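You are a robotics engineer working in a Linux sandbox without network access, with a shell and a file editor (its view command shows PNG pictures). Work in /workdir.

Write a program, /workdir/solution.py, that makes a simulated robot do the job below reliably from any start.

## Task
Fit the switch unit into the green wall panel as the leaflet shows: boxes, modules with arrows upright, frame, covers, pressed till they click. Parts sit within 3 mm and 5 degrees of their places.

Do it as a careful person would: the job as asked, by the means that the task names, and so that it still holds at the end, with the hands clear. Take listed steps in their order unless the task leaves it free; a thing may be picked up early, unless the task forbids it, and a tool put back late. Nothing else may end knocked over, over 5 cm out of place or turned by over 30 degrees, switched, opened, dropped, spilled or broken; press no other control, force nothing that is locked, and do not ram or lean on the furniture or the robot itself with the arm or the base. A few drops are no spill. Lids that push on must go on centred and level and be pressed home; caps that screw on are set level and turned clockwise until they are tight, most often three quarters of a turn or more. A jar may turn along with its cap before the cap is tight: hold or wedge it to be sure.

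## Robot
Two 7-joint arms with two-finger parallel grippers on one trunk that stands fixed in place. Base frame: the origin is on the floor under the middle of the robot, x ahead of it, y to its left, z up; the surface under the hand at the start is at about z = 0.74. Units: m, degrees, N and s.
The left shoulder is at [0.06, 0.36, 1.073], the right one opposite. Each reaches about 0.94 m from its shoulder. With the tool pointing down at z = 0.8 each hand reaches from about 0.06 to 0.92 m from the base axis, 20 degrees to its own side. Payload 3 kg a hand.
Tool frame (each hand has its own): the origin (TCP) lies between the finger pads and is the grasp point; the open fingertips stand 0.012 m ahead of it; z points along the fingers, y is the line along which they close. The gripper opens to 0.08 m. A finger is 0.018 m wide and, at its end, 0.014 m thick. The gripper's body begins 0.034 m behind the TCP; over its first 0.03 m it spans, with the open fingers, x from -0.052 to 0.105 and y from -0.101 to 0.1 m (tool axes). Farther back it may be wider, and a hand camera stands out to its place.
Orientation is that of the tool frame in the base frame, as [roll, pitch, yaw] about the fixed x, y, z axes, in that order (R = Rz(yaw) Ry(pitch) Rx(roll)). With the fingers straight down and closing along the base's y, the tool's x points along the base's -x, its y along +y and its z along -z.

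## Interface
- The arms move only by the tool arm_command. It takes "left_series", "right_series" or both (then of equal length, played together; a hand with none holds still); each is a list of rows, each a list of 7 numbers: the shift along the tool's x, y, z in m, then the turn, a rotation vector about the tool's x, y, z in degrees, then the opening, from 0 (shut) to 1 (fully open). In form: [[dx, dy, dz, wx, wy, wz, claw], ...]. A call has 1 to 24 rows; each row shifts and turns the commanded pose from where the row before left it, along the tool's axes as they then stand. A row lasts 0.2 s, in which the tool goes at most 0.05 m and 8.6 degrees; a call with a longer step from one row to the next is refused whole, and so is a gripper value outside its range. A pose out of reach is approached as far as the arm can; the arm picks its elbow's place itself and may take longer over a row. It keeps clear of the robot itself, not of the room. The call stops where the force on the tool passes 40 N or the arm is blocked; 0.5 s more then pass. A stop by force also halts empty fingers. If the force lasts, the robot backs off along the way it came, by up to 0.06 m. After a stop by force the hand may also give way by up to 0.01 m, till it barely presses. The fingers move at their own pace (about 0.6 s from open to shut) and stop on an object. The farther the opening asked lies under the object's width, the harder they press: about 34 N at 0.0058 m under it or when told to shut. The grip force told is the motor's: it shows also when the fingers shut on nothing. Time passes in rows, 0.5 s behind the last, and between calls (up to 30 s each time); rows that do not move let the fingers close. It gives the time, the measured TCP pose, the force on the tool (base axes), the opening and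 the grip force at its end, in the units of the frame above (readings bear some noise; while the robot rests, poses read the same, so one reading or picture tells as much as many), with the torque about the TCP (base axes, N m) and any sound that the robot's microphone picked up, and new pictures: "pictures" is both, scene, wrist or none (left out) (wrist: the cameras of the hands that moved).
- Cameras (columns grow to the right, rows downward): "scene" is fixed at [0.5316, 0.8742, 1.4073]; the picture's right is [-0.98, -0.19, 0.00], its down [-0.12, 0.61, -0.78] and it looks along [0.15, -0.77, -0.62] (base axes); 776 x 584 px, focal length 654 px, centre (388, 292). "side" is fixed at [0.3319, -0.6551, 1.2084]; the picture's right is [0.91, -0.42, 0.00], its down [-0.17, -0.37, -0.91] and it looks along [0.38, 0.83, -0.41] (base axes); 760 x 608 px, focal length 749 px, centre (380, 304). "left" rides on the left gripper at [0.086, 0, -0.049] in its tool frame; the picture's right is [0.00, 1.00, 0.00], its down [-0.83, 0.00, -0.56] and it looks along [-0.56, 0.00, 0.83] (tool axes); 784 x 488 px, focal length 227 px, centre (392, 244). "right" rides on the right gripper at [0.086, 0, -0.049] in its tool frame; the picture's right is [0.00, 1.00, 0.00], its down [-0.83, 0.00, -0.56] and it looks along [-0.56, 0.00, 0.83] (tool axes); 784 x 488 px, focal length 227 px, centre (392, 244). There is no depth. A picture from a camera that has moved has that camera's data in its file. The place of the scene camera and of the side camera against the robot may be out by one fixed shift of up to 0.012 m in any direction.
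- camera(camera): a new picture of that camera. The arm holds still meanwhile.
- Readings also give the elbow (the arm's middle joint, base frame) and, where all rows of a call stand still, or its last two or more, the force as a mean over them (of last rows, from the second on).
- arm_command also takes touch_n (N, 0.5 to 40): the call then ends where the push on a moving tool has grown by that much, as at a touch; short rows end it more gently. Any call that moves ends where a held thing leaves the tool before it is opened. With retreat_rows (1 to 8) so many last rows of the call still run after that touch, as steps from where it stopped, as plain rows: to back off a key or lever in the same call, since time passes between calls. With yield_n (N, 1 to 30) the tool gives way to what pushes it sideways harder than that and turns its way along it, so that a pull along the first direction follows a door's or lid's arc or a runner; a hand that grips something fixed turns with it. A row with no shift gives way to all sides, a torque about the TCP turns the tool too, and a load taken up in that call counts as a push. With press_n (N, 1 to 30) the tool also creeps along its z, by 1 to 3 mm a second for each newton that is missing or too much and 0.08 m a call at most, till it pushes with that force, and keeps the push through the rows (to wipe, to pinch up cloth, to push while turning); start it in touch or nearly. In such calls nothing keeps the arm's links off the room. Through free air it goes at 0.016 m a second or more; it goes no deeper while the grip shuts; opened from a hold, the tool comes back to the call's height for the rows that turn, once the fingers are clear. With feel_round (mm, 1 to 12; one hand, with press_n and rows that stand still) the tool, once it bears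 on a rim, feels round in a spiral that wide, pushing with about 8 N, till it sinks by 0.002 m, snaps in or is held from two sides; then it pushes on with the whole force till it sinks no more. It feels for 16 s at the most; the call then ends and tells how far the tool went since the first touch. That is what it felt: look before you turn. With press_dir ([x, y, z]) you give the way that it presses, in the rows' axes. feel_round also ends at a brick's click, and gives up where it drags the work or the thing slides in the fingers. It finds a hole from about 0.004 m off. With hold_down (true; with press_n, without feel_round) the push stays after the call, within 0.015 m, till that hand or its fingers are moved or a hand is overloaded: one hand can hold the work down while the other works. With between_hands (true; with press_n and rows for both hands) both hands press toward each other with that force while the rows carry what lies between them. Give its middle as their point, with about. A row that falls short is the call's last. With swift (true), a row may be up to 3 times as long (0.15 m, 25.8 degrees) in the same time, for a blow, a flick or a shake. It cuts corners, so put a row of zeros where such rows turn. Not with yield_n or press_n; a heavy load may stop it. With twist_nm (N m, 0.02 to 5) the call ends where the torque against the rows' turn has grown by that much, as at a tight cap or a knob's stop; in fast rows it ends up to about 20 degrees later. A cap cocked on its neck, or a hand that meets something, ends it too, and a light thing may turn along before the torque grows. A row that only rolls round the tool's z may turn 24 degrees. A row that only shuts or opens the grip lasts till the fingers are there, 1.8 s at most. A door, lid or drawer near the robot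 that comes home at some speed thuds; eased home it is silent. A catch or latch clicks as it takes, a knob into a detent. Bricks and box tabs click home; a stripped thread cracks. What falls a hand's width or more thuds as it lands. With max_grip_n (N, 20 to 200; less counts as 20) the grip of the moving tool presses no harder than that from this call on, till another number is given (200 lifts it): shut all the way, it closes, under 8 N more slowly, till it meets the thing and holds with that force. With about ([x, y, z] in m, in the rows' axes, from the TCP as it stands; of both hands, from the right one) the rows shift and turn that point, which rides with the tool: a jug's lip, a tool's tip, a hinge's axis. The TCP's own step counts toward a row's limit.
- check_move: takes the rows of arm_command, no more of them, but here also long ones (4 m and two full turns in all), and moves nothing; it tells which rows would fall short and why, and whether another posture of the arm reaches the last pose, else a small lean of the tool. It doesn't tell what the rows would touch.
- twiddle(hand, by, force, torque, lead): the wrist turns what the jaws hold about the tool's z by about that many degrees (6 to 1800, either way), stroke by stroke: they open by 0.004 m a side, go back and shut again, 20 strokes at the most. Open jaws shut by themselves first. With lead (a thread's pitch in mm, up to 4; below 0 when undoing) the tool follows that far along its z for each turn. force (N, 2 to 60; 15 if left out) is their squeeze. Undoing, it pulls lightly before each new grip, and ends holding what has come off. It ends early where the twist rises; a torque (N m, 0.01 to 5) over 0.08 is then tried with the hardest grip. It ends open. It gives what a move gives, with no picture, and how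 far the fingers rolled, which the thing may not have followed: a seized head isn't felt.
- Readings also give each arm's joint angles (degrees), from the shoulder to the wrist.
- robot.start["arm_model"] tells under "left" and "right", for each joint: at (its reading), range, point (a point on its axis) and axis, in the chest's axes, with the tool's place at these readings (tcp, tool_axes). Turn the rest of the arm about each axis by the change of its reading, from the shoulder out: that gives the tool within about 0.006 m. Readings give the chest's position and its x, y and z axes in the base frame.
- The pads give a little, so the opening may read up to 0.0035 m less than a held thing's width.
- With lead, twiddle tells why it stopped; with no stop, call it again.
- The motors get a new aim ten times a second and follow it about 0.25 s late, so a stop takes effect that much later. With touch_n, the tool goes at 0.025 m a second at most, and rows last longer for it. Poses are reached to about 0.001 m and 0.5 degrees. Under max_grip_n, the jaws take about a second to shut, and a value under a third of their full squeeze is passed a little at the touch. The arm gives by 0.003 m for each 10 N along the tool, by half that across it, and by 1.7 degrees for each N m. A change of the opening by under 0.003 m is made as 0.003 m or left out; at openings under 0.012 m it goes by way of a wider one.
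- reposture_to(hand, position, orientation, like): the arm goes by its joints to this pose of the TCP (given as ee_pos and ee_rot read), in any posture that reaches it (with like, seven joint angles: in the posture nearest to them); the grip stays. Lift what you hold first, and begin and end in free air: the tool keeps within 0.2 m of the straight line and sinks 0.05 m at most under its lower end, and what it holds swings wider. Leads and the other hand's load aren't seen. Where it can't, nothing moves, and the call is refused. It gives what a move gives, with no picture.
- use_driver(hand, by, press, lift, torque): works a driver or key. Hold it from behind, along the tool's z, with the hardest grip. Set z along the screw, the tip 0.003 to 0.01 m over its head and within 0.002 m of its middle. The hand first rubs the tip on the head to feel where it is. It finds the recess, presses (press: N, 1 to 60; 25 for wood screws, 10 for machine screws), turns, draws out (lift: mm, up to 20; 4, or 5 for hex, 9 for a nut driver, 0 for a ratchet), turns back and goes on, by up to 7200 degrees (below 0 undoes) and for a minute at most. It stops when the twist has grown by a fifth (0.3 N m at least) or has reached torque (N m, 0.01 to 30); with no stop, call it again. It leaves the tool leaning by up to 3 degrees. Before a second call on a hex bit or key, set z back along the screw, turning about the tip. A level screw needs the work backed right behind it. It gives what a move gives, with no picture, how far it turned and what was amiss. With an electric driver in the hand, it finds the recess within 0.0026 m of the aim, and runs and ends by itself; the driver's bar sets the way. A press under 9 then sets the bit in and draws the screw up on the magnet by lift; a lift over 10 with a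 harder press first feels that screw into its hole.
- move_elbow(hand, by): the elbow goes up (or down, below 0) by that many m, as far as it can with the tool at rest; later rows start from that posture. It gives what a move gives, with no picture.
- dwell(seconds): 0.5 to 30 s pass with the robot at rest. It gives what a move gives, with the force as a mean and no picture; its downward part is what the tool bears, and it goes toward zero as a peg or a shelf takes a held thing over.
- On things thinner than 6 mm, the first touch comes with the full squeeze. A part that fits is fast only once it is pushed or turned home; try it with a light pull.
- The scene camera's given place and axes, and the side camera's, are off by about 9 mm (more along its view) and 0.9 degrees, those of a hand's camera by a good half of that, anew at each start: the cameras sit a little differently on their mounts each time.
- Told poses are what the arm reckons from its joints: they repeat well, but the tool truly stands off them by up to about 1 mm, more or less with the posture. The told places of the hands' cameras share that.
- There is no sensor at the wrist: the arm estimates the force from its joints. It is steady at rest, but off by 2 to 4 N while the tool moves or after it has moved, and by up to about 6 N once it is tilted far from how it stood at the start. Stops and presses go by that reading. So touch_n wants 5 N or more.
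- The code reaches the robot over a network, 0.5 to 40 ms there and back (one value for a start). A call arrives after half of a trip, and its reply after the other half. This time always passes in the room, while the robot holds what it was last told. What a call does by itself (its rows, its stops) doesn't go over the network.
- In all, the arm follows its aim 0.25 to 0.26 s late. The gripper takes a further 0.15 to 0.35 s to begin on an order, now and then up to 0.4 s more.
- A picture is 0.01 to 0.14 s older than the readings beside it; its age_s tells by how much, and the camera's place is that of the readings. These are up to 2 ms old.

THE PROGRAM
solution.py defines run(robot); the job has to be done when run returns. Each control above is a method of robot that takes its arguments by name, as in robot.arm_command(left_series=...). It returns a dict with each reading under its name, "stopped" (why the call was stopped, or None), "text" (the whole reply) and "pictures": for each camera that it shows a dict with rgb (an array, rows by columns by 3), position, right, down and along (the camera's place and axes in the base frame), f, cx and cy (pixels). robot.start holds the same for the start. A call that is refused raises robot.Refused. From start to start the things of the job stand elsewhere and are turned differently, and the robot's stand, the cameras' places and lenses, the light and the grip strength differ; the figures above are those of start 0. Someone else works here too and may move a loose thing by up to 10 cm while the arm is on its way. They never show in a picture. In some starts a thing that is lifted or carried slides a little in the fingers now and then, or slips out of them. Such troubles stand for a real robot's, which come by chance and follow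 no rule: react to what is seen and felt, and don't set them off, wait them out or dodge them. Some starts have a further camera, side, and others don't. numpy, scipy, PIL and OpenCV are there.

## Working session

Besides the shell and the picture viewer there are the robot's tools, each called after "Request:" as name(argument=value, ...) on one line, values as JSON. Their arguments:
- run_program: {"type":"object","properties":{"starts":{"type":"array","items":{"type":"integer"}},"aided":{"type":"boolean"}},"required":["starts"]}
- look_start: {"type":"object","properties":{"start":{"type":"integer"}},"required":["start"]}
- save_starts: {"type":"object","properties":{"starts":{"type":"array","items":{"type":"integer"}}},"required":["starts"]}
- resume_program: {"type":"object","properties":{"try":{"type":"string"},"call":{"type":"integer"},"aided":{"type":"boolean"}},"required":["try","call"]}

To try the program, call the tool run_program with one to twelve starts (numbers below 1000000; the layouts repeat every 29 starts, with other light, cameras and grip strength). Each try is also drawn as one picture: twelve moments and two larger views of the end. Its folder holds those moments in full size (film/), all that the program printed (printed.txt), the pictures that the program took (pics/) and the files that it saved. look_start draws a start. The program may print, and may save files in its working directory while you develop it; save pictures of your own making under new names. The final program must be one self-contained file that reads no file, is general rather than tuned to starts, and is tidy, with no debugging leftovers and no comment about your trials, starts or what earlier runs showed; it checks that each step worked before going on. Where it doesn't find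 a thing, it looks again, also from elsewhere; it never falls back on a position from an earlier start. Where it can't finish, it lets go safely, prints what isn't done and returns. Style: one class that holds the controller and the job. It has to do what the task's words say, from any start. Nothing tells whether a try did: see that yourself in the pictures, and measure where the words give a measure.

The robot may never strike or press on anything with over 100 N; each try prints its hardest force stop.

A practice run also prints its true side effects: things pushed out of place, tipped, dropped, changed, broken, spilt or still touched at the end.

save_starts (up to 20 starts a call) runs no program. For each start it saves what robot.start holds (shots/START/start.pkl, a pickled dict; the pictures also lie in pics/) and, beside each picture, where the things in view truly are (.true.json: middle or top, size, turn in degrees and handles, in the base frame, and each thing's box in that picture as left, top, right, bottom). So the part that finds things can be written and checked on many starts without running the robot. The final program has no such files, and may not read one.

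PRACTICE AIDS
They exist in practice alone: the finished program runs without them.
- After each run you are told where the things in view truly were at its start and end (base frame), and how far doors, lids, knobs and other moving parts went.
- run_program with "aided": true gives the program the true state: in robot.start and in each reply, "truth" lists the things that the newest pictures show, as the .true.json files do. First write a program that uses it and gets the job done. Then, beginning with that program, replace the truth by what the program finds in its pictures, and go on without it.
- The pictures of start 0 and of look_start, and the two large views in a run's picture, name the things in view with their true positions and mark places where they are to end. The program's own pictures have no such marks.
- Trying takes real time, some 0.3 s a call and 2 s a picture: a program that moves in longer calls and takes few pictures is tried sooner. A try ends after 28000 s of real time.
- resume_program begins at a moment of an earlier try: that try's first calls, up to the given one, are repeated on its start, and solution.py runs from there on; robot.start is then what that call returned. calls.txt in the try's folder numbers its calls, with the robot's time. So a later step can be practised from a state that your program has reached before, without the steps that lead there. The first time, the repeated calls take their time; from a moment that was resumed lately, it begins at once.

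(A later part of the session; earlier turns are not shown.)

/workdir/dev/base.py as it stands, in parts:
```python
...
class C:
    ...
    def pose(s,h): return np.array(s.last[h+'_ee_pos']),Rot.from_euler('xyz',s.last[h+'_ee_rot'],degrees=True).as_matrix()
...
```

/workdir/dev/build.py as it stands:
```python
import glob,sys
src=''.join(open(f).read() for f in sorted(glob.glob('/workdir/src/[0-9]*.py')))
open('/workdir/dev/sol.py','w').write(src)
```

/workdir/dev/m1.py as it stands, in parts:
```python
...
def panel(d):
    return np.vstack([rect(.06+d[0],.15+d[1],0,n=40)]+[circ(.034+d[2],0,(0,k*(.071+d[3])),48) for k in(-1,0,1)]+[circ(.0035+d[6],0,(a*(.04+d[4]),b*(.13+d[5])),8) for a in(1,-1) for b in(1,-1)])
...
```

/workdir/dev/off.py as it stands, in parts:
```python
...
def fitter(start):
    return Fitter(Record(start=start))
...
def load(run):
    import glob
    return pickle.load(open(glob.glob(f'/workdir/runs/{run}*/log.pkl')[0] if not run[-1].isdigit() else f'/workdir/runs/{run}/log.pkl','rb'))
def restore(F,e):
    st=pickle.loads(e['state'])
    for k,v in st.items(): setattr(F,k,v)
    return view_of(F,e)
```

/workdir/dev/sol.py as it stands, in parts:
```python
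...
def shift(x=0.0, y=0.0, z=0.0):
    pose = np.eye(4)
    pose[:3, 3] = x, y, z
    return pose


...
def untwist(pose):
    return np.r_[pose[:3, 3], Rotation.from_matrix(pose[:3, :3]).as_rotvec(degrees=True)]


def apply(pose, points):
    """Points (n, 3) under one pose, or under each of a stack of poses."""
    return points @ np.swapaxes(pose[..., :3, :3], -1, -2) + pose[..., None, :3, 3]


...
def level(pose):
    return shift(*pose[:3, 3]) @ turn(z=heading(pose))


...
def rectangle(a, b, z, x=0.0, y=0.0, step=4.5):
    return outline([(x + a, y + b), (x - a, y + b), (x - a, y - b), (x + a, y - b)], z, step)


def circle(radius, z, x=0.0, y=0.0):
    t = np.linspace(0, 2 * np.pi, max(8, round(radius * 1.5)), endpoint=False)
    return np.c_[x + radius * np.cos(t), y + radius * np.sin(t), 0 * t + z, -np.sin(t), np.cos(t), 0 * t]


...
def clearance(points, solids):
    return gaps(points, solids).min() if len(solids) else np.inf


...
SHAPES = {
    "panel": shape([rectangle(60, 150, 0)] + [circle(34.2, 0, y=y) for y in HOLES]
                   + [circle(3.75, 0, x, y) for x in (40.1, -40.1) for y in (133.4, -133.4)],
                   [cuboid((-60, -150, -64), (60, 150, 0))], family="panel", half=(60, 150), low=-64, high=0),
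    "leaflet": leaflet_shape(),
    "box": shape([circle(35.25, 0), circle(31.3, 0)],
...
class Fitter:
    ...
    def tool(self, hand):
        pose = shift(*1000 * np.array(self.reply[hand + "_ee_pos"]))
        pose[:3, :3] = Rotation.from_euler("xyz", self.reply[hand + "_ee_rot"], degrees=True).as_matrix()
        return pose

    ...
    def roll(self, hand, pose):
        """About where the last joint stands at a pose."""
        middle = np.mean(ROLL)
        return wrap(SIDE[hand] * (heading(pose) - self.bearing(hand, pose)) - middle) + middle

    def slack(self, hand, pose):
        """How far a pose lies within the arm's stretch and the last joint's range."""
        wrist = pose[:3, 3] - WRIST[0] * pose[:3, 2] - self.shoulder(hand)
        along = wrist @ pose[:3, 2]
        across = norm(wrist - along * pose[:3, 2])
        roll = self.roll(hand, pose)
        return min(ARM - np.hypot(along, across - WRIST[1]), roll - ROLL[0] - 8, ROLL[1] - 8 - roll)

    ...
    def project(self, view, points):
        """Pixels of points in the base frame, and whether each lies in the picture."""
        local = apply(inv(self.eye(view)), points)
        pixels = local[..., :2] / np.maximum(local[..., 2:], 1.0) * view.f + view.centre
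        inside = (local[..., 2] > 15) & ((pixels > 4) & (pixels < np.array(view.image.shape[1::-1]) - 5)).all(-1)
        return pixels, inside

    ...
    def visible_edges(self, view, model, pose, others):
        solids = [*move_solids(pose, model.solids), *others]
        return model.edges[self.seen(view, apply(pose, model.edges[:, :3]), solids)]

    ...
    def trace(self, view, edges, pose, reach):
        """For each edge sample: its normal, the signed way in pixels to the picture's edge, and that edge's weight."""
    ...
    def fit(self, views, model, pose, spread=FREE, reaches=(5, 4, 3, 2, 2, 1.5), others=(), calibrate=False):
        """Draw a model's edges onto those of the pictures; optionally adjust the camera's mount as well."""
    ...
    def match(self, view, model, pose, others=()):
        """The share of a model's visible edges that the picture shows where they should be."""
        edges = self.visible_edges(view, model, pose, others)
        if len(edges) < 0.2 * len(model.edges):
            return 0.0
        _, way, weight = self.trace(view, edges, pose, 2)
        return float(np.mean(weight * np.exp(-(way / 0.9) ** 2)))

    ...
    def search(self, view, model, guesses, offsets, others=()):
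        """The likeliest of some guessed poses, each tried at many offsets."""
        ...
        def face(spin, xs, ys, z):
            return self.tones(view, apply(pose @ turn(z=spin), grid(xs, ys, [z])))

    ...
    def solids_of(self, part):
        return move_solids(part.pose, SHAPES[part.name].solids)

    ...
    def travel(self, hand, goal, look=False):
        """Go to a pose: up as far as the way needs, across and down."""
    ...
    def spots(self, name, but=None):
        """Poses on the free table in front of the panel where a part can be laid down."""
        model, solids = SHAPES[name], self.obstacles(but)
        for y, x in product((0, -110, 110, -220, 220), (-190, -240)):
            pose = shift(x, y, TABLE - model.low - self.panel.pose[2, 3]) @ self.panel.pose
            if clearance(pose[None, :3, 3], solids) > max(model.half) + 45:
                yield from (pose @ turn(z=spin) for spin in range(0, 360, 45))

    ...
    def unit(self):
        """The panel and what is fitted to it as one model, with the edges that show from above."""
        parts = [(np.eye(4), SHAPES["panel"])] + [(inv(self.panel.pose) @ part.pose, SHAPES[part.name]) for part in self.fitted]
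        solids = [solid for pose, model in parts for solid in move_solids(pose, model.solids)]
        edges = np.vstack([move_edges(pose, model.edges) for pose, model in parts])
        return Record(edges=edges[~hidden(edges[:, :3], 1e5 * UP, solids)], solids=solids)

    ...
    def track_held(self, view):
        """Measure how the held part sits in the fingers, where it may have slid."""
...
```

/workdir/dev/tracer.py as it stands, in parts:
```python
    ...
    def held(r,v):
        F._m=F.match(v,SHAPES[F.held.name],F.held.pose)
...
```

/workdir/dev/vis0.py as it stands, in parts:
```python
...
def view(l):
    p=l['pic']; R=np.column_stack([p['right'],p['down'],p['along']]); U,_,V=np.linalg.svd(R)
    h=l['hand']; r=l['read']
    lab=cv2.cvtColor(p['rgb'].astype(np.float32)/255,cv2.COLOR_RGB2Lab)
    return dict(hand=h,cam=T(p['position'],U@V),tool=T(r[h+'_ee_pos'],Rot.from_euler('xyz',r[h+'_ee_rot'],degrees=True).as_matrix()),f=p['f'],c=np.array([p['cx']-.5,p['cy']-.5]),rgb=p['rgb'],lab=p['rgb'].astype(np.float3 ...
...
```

View /tmp/a.png

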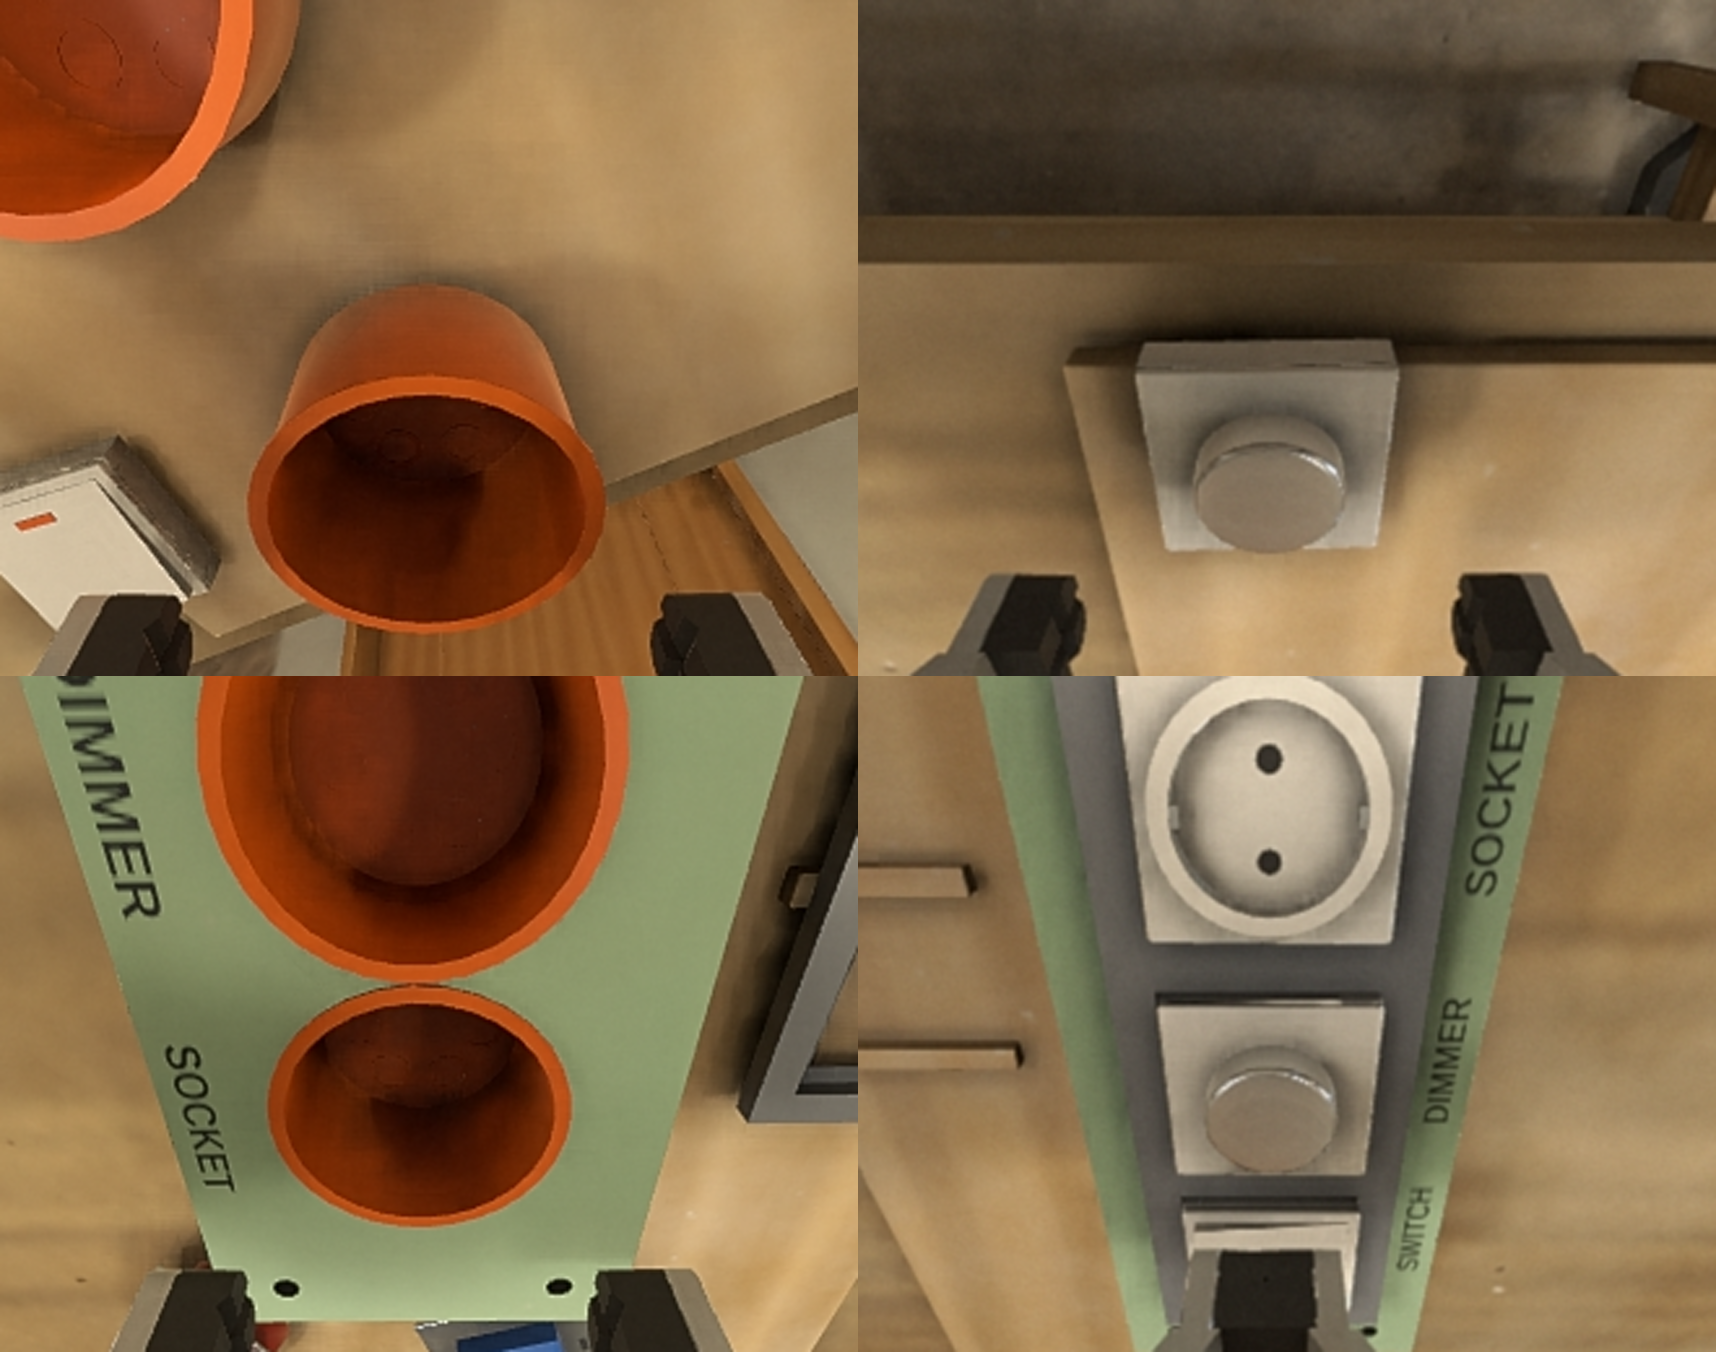

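```bash
cd /workdir/dev; cat >> off.py <<'E'
def draw_status(F,view,model,pose,others=(),scale=1.25):
    im=(np.exp(view.image)-40).clip(0,255).astype(np.uint8)[...,::-1]
    im=cv2.resize(im,None,fx=scale,fy=scale,interpolation=cv2.INTER_CUBIC)
    e=F.visible_edges(view,model,pose,others)
    _,way,w=F.trace(view,e,pose,2)
    for u,a,b in zip(F.project(view,apply(pose,e[:,:3]))[0],way,w):
        c=(0,0,255) if b<0.5 else (0,255,0) if abs(a)<0.7 else (255,0,0)
        cv2.circle(im,tuple(np.round(((u+.5)*scale-.5)*8).astype(int).tolist()),12,c,-1,cv2.LINE_AA,3)
    return im
def start_of(run): return pickle.load(open('/workdir/shots/0/start.pkl','rb'))
E
cat > t11.py <<'E'
from off import *
ims=[]
for run,c in (('011_start2',191),('011_start7',159),('011_start7',223),('011_start7',158)):
    L=load(run); F=fitter(start_of(run)); e=[e for e in L if e['call']==c][0]; v=restore(F,e); F.hand=e['hand']
    F.track_held(v); oth=F.solids_of(F.held); u=F.unit(); face=Record(edges=u.edges[u.edges[:,2]==0],solids=u.solids)
    p=F.fit([v],u,level(F.panel.pose),(5,5,1,.2,.2,3),(3,2,2,1.5),oth)
    print(untwist(p),F.match(v,face,p,oth),F.match(v,u,p,oth),len(F.visible_edges(v,face,p,oth)),len(face.edges))
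    ims.append(draw_status(F,v,u,p,oth))
cv2.imwrite('/tmp/a.png',np.vstack([np.hstack(ims[:2]),np.hstack(ims[2:4])]))
E
python3 t11.py
```

```text
[600.22  -1.2  817.59  -0.21   0.06   0.27] 0.5408666691294929 0.5074411565786948 113 220
[650.91  50.33 816.2    0.4   -0.11  -0.07] 0.5695427532636183 0.6164353819817352 113 220
[650.29  50.74 816.96  -0.2    0.27   0.06] 0.5154482355816425 0.5209427535614997 126 220
[650.5   50.1  815.84  -0.21  -0.07   0.24] 0.43370642151143435 0.5848239200814896 141 220
```

View /tmp/a.png

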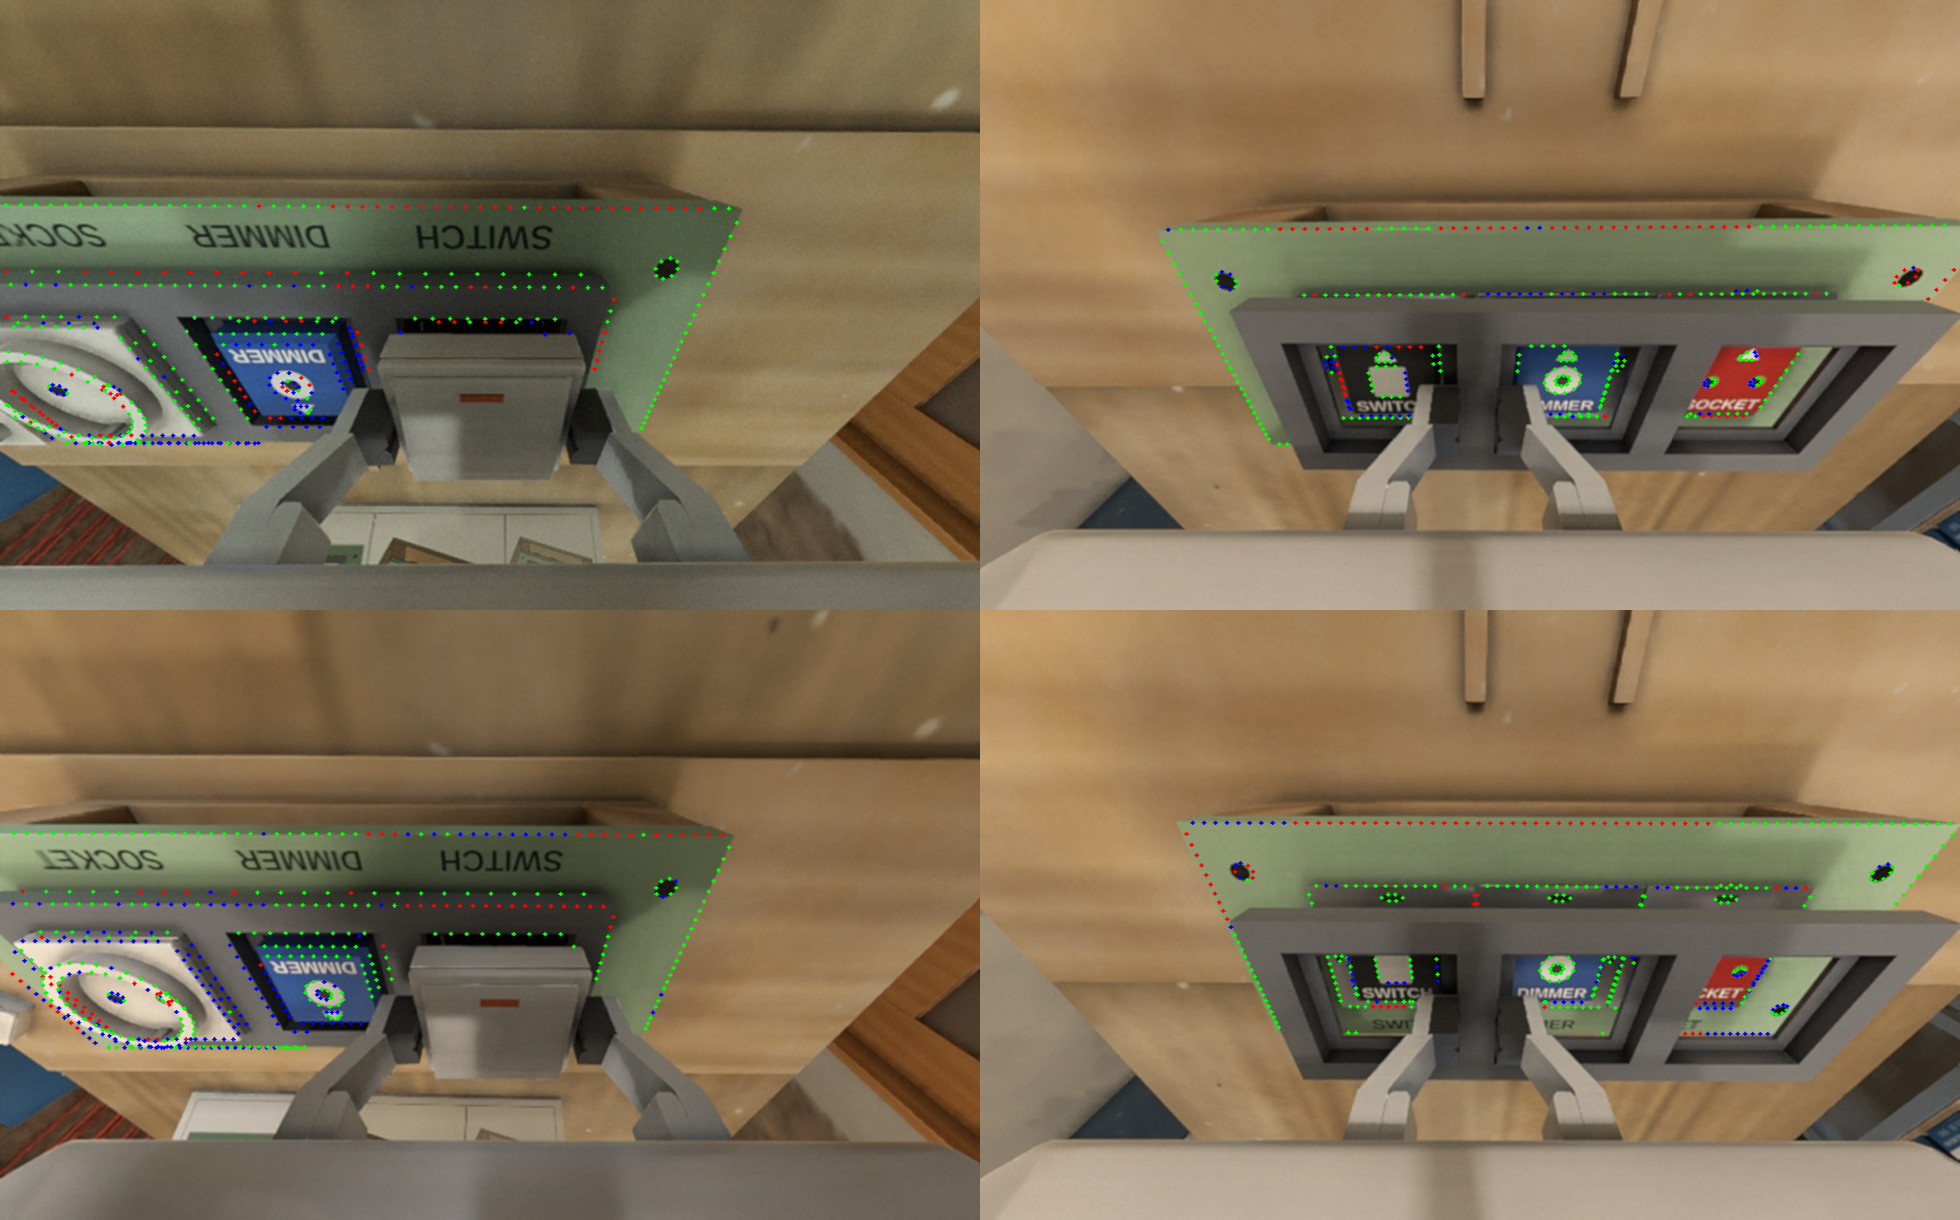

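```bash
cd /workdir/runs; python3 - <<'E'
import re,glob,collections,numpy as np
D=collections.defaultdict(list)
for f in sorted(glob.glob('011_*/trace.txt')):
    last={}
    for l in open(f):
        m=re.search(r"seat (.*) \('(.*)', (.*)\)",l)
        if m: last['s']=(m.group(1),float(m.group(2).split()[2]))
        if 'PLAN' in l and 's' in last: n,z=last.pop('s'); D[n].append(z)
    if 's' in last: n,z=last.pop('s'); D[n].append(z)
for k,v in D.items(): print(k,v)
E
cd ../dev; cat > t11.py <<'E'
from off import *
R={}
for run in ('011_start2','011_start7','011_start12','011_start26'):
    L=load(run); F=fitter(start_of(run))
    for e in [e for e in L if e['tag'] in('release','press')][:8]:
        v=restore(F,e); P=SHAPES['panel']
        p=F.fit([v],F.unit(),level(F.panel.pose),(5,5,1,.2,.2,3),(3,2,2,1.5,1.5))
        for z in np.arange(-3,-16,-0.5):
            m=Record(edges=rectangle(60,150,z),solids=P.solids); ed=F.visible_edges(v,m,p,[])
            if len(ed):
                _,way,w=F.trace(v,ed,p,2); R.setdefault(z,[]).append(np.mean(w*np.exp(-(way/.5)**2)))
print({float(z):round(float(np.mean(a)),2) for z,a in R.items()})
E
python3 t11.py
```

```text
box [-0.59, -0.46, -0.56, -1.01, -0.87, -0.68, -0.81, -0.57, -0.74, -1.09, -1.07, -0.82]
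dimmer module [-0.94, -0.88, -0.85, -1.07]
switch module [-0.84, -1.22, -0.78, -0.71]
socket module [-0.97, -0.94, -0.87, -0.71]
frame [0.13, -0.06, -0.13, -0.13]
socket cover [0.66, 0.89, 0.75, 0.82]
rocker cover [-0.5, -0.94, -0.76, -0.43]
knob cover [0.71, 0.55, 0.34, 0.2]
{-3.0: 0.1, -3.5: 0.07, -4.0: 0.05, -4.5: 0.03, -5.0: 0.02, -5.5: 0.02, -6.0: 0.02, -6.5: 0.02, -7.0: 0.02, -7.5: 0.03, -8.0: 0.03, -8.5: 0.04, -9.0: 0.05, -9.5: 0.07, -10.0: 0.11, -10.5: 0.22, -11.0: 0.37, -11.5: 0.57, -12.0: 0.73, -12.5: 0.78, -13.0: 0.68, -13.5: 0.55, -14.0: 0.41, -14.5: 0.32, -15.0: 0.25, -15.5: 0.19}
```

```bash
cd /workdir/runs; sed -n 29,33p 011_start26/calls.txt | cut -c1-700; grep -h "feel miss" -B1 011_start12/trace.txt | grep -v "^--" | cut -c1-130 | head -60
```

```text
29 127.5 s arm_command
30 128.3 s arm_command
31 130.3 s arm_command
32 131.5 s arm_command
33 133.0 s arm_command
[23 118s]  confirm True box 1.13 679.12 474.85 799.02 yaw 0.0 tilt 0.2
[25 121s]    feel miss 0.3 -0.16 0.26 0.08 F [1.5 0.5 0.9]
[29 128s]    held m0.94 in tool 0.37 0.35 -11.39 | on panel -0.12 0.06 51.12 0.03 -0.07 -30.05 | panel m0.86 599.67 149.66 816.67 
[31 131s]    feel miss 0.9 0.40 -0.26 0.71 F [-0.2 -0.4  1.6]
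      call 36 t 138.1 | stopped in row 3 (left hand): the force on the tool changed by as much as was asked; the commanded pose no
[36 138s]    feel miss 13.4 0.65 -0.19 13.35 F [0.5 0.7 0.9]
[43 148s]  confirm True box 0.76 574.49 369.08 802.27 yaw 5.0 tilt 2.1
[45 150s]    feel miss 0.8 0.60 -0.15 0.53 F [-0.6  1.1 -1.1]
[50 158s]    held m0.86 in tool -2.88 0.30 -7.81 | on panel 0.43 70.92 51.44 -0.12 0.04 -0.06 | panel m0.87 600.05 149.41 816.46 -
[52 160s]    feel miss 1.7 0.44 0.43 1.60 F [0.6 0.7 3. ]
      call 57 t 167.6 | stopped in row 3 (left hand): the force on the tool changed by as much as was asked; the commanded pose no
[57 168s]    feel miss 13.6 -0.30 0.41 13.64 F [-0.1  0.4  2.2]
[64 176s]  confirm True box 1.15 680.53 366.07 799.05 yaw 0.0 tilt 0.1
[66 178s]    feel miss 1.4 -0.83 0.94 0.65 F [0.2 0.3 0.4]
[70 186s]    held m0.92 in tool -0.50 0.42 -10.75 | on panel -0.34 -71.08 51.72 -0.19 0.06 -29.55 | panel m0.89 600.88 148.94 816.
[72 188s]    feel miss 0.9 0.33 0.13 0.84 F [0.6 0.8 3.3]
      call 77 t 195.1 | stopped in row 3 (left hand): the force on the tool changed by as much as was asked; the commanded pose no
[77 195s]    feel miss 13.7 0.56 0.71 13.66 F [0.6 1.1 0.7]
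[85 208s]  confirm True dimmer module 0.98 640.64 -80.92 779.76 yaw -71.0 tilt 0.3
[87 211s]    feel miss 0.4 0.20 0.16 0.34 F [-1.3  0.3  2.1]
[91 218s]    held m0.86 in tool -0.24 0.20 13.45 | on panel 0.36 0.04 34.30 -0.05 -0.14 0.43 | panel m0.81 600.89 149.39 816.35 0.
[93 220s]    feel miss 0.7 -0.54 0.26 0.30 F [-1.1 -0.4 -0.6]
[94 222s]    held m0.85 in tool -0.45 0.18 13.52 | on panel -0.62 -0.11 8.15 0.01 0.03 -0.20 | panel m0.76 600.89 149.56 816.63 0.
[96 223s]    feel miss 1.9 -0.43 0.06 1.85 F [-2.6 -1.8  2. ]
[107 246s]  confirm True switch module 0.96 620.99 -166.41 780.19 yaw 41.0 tilt 0.2
[109 249s]    feel miss 0.8 -0.14 -0.31 0.72 F [ 0.7 -0.2  0. ]
[113 257s]    held m0.80 in tool 0.06 0.35 13.76 | on panel 0.18 71.19 34.07 0.16 0.22 -0.29 | panel m0.74 599.69 148.88 816.14 0.
[115 259s]    feel miss 0.9 -0.49 -0.06 0.77 F [ 0.7 -0.2 -0.9]
      call 120 t 264.4 | stopped in row 2 (left hand): the force on the tool changed by as much as was asked; the commanded pose n
[120 264s]    feel miss 2.0 -0.45 0.06 1.98 F [0.2 0.1 0.3]
      call 131 t 278.4 | stopped in row 4 (left hand): the force on the tool changed by as much as was asked; the commanded pose n
[131 278s]    feel miss 0.6 -0.25 -0.25 0.51 F [ 1.6 -0.4 -0.4]
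[135 286s]    held m0.85 in tool -0.10 0.38 13.47 | on panel -0.51 -71.36 34.63 0.06 -0.15 -0.07 | panel m0.71 600.96 148.71 816.1
[137 288s]    feel miss 0.3 0.14 -0.00 0.24 F [ 0.2  0.1 -0.5]
[138 289s]    held m0.84 in tool -0.27 0.39 13.57 | on panel 0.05 -71.02 7.94 0.07 -0.03 -0.13 | panel m0.71 601.04 148.74 816.37 
[140 291s]    feel miss 1.9 0.27 -0.02 1.84 F [-1.2  0.5  3.5]
[148 300s]  confirm True frame 1.14 749.81 148.57 769.62 yaw -0.3 tilt 0.2
[150 302s]    feel miss 0.8 0.40 -0.68 0.16 F [-0.1  0.3  0.3]
      call 156 t 310.4 | stopped in row 2 (left hand): the force on the tool changed by as much as was asked; the commanded pose n
[156 310s]    feel miss 2.0 -0.06 -0.69 1.85 F [0.5 0.9 0.9]
[160 317s]  confirm True socket cover 1.05 765.18 318.31 764.80 yaw -0.3 tilt 0.3
[162 320s]    feel miss 1.1 0.81 0.49 -0.50 F [ 1.   0.4 -0.4]
      call 168 t 329.5 | stopped in row 3 (left hand): the force on the tool changed by as much as was asked; the commanded pose n
[168 330s]    feel miss 2.2 0.20 0.11 2.17 F [ 0.5  0.3 -0.3]
      call 173 t 336.6 | stopped in row 4 (left hand): the force on the tool changed by as much as was asked; the commanded pose n
[173 337s]    feel miss 8.2 0.39 -0.07 8.16 F [1.2 1.  0. ]
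[181 351s]  confirm True rocker cover 0.94 791.46 465.15 764.05 yaw 79.7 tilt 0.2
[183 354s]    feel miss 0.6 0.33 0.46 0.05 F [ 0.1  0.4 -0.5]
      call 189 t 363.6 | stopped in row 3 (left hand): the force on the tool changed by as much as was asked; the commanded pose n
[189 364s]    feel miss 2.9 0.08 -0.24 2.91 F [0.7 0.2 0.4]
      call 194 t 370.7 | stopped in row 4 (left hand): the force on the tool changed by as much as was asked; the commanded pose n
[194 371s]    feel miss 12.9 0.48 -0.22 12.93 F [ 0.8  0.4 -0.3]
[204 384s]  confirm True knob cover 0.91 752.67 -209.75 764.65 yaw 0.9 tilt 1.9
[206 388s]    feel miss 0.3 -0.23 -0.12 0.15 F [-0.7  1.   0.5]
      call 213 t 399.0 | stopped in row 3 (right hand): the force on the tool changed by as much as was asked; the commanded pose 
[213 399s]    feel miss 3.7 -0.23 0.14 3.68 F [-0.8  0.2  1.3]
      call 218 t 406.1 | stopped in row 4 (right hand): the force on the tool changed by as much as was asked; the commanded pose 
[218 406s]    feel miss 14.2 0.38 0.15 14.15 F [-1.  -0.3  1.8]
```

```bash
cd /workdir/dev; cat > t11.py <<'E'
from off import *
L=load('011_start7'); F=fitter(start_of(0))
for c in (159,223):
    e=[e for e in L if e['call']==c][0]; v=restore(F,e); F.hand=h=e['hand']; F.aim[h]=shift(z=10)@F.tool(h)
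    sp=list(F.spots(F.held.name)); print(len(sp),[round(F.slack(h,s@F.held.grasp)) for s in sp[:8]],[round(F.roll(h,s@F.held.grasp)) for s in sp[:8]],sp[0][:3,3])
    F.move=lambda *a,**k: print('move',[g[:3,3] for g in a[1:]])
    s=min([s for s in sp if F.slack(h,s@F.held.grasp)>10][:8],key=lambda spot: abs(F.roll(h,spot@F.held.grasp)))
    try: F.travel(h,s@shift(z=45)@F.held.grasp)
    except Trouble as t: print(t)
    print([(p.name,p.pose[:3,3]) for p in F.loose])
E
python3 t11.py; sed -n 96,108p ../runs/011_start7/trace.txt | cut -c1-200
```

```text
[159 314s]    held m0.79 in tool -0.94 35.57 7.88 | on panel 3.46 -23.61 49.89 -0.22 0.15 -0.56 | panel m0.37 648.78 74.15 794.98 0.25 -0.07 0.02
Trying again: the left hand fell short of its goal.
      call 162 t 319.3 | stopped in row 5 (left hand): the force on the tool changed by as much as was asked; the commanded pose now li []
[162 319s]    feel miss 107.4 0.50 -0.30 107.40 F [1.1 1.2 2.2]
[167 330s]   seat frame None
[170 346s] survey ('left', ['frame'], 0, 250) ['socket cover 0.72 844,224,765 y29 t0', 'knob cover 0.68 748,-296,764 y44 t1', 'frame 0.64 650,73,840 y-0 t0', 'rocker cover 0.61 794,369,765 y-89 t2']
[170 346s] PLAN frame 0.0 left (0, -35.5) lean 0 cost 17 gape 24 
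[173 363s]  confirm True frame 0.88 649.68 73.08 840.13 yaw -0.1 tilt 0.1
[175 366s]    feel miss 0.4 0.14 0.32 -0.13 F [ 1.3 -0.1  1.4]
[177 368s]  fetched op 13.2
[178 369s]    held m0.82 in tool -0.00 35.78 6.36 | on panel -0.50 -0.42 39.76 -0.59 -0.12 -0.17 | panel m0.66 651.04 50.53 816.36 0.07 0.09 0.23
[179 371s]    held m0.82 in tool 0.01 35.78 6.36 | on panel 0.05 0.25 28.83 0.19 0.01 0.02 | panel m0.68 651.19 50.85 816.00 -0.21 0.08 0.06
[181 373s]    feel miss 1.7 0.48 -1.03 1.26 F [-0.9 -0.2  1.7]Traceback (most recent call last):
  File "/workdir/dev/t11.py", line 5, in <module>
    sp=list(F.spots(F.held.name)); print(len(sp),[round(F.slack(h,s@F.held.grasp)) for s in sp[:8]],[round(F.roll(h,s@F.held.grasp)) for s in sp[:8]],sp[0][:3,3])
                                                                                                                                                      ~~^^^
IndexError: list index out of range
```

```bash
cd /workdir/dev; cat > t11.py <<'E'
from off import *
L=load('011_start7'); F=fitter(start_of(0))
for c in (159,223):
    e=[e for e in L if e['call']==c][0]; v=restore(F,e); F.hand=h=e['hand']; F.aim[h]=shift(z=10)@F.tool(h)
    pt=F.panel.pose[None,:3,3]+(-240,0,-64)
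    print([(p.name,round(clearance(pt,F.solids_of(p)))) for p in [F.panel,F.leaflet,*F.fitted,*F.loose]])
E
python3 t11.py
```

```text
[('panel', 180), ('leaflet', 455), ('box', 204), ('box', 215), ('box', 215), ('dimmer module', 131), ('switch module', 131), ('socket module', 131), ('socket cover', 435), ('knob cover', 455), ('rocker cover', 359)]
[('panel', 180), ('leaflet', 456), ('box', 204), ('box', 214), ('box', 215), ('dimmer module', 131), ('switch module', 131), ('socket module', 131), ('frame', 201), ('socket cover', 212), ('knob cover', 457)]
```

```bash
cd /workdir/dev; cat > t11.py <<'E'
from off import *
L=load('011_start7'); F=fitter(start_of(0))
for c in (223,):
    e=[e for e in L if e['call']==c][0]; v=restore(F,e); F.hand=h=e['hand']; F.aim[h]=shift(z=10)@F.tool(h)
    sp=list(F.spots(F.held.name)); print(len(sp),[round(F.slack(h,s@F.held.grasp)) for s in sp[:8]],[round(F.roll(h,s@F.held.grasp)) for s in sp[:8]],sp[0][:3,3])
    F.move=lambda *a,**k: print('move',[g[:3,3] for g in a[1:]])
    s=min([s for s in sp if F.slack(h,s@F.held.grasp)>10][:8],key=lambda spot: abs(F.roll(h,spot@F.held.grasp)))
    try: F.travel(h,s@shift(z=45)@F.held.grasp)
    except Trouble as t: print(t)
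E
python3 t11.py; sed -n 141,156p ../runs/011_start7/trace.txt | cut -c1-200
```

```text
80 [73, 28, -17, 13, 58, 103, 149, 118] [38, 83, 128, -188, -143, -98, -52, -7] [460.82  51.05 752.  ]
move [array([649.4, 121.1, 860.9]), array([460.32,  51.09, 859.39]), array([460.32,  51.09, 799.39])]
[223 439s]    held m0.64 in tool -1.04 0.25 3.07 | on panel -1.66 55.53 49.07 0.15 0.90 -0.31 | panel m0.29 652.05 65.93 798.59 0.14 0.08 0.13
Trying again: the left hand fell short of its goal.
      call 226 t 445.7 | stopped in row 6 (left hand): the force on the tool changed by as much as was asked; the commanded pose now li []
[226 446s]    feel miss 104.1 1.00 0.10 104.10 F [-0.8  1.3  1.2]
[230 451s]   seat rocker cover None
[230 451s] PLAN rocker cover 71.0 left (0, 0) lean 0 cost 13 gape 70 
[232 460s]  confirm True rocker cover 0.74 651.88 136.70 841.80 yaw 0.2 tilt 2.5
[234 462s]    feel miss 0.3 0.11 0.29 -0.10 F [0.3 0.4 1.3]
[236 465s]  fetched op 54.300000000000004
[237 466s]    held m0.58 in tool -0.69 0.33 3.13 | on panel 0.45 71.57 43.98 -0.36 -0.22 -0.27 | panel m0.63 650.76 50.96 816.79 -0.01 0.08 0.07
[238 469s]    held m0.65 in tool -0.75 0.33 3.14 | on panel -0.07 70.41 31.68 0.05 -0.59 -0.12 | panel m0.53 650.15 50.84 817.03 -0.20 0.29 0.01
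      call 240 t 472.3 | stopped in row 3 (left hand): the force on the tool changed by as much as was asked; the commanded pose now li []
[240 472s]    feel miss 4.1 0.26 0.35 4.05 F [-1.8  1.9  1. ]
[241 474s]    held m0.66 in tool -0.80 0.36 3.17 | on panel 0.15 71.72 43.75 -0.46 0.46 0.06 | panel m0.60 650.47 50.78 816.74 0.02 0.08 0.03
[242 476s]    held m0.61 in tool -0.97 0.31 3.46 | on panel -0.02 70.67 31.41 0.48 -1.08 -0.27 | panel m0.52 650.50 50.80 817.18 -0.20 0.21 -0.02
[243 478s]    held m0.61 in tool -1.04 0.31 3.57 | on panel 0.24 70.78 32.22 0.20 0.27 0.14 | panel m0.52 650.30 50.70 817.10 -0.17 0.27 0.05
```

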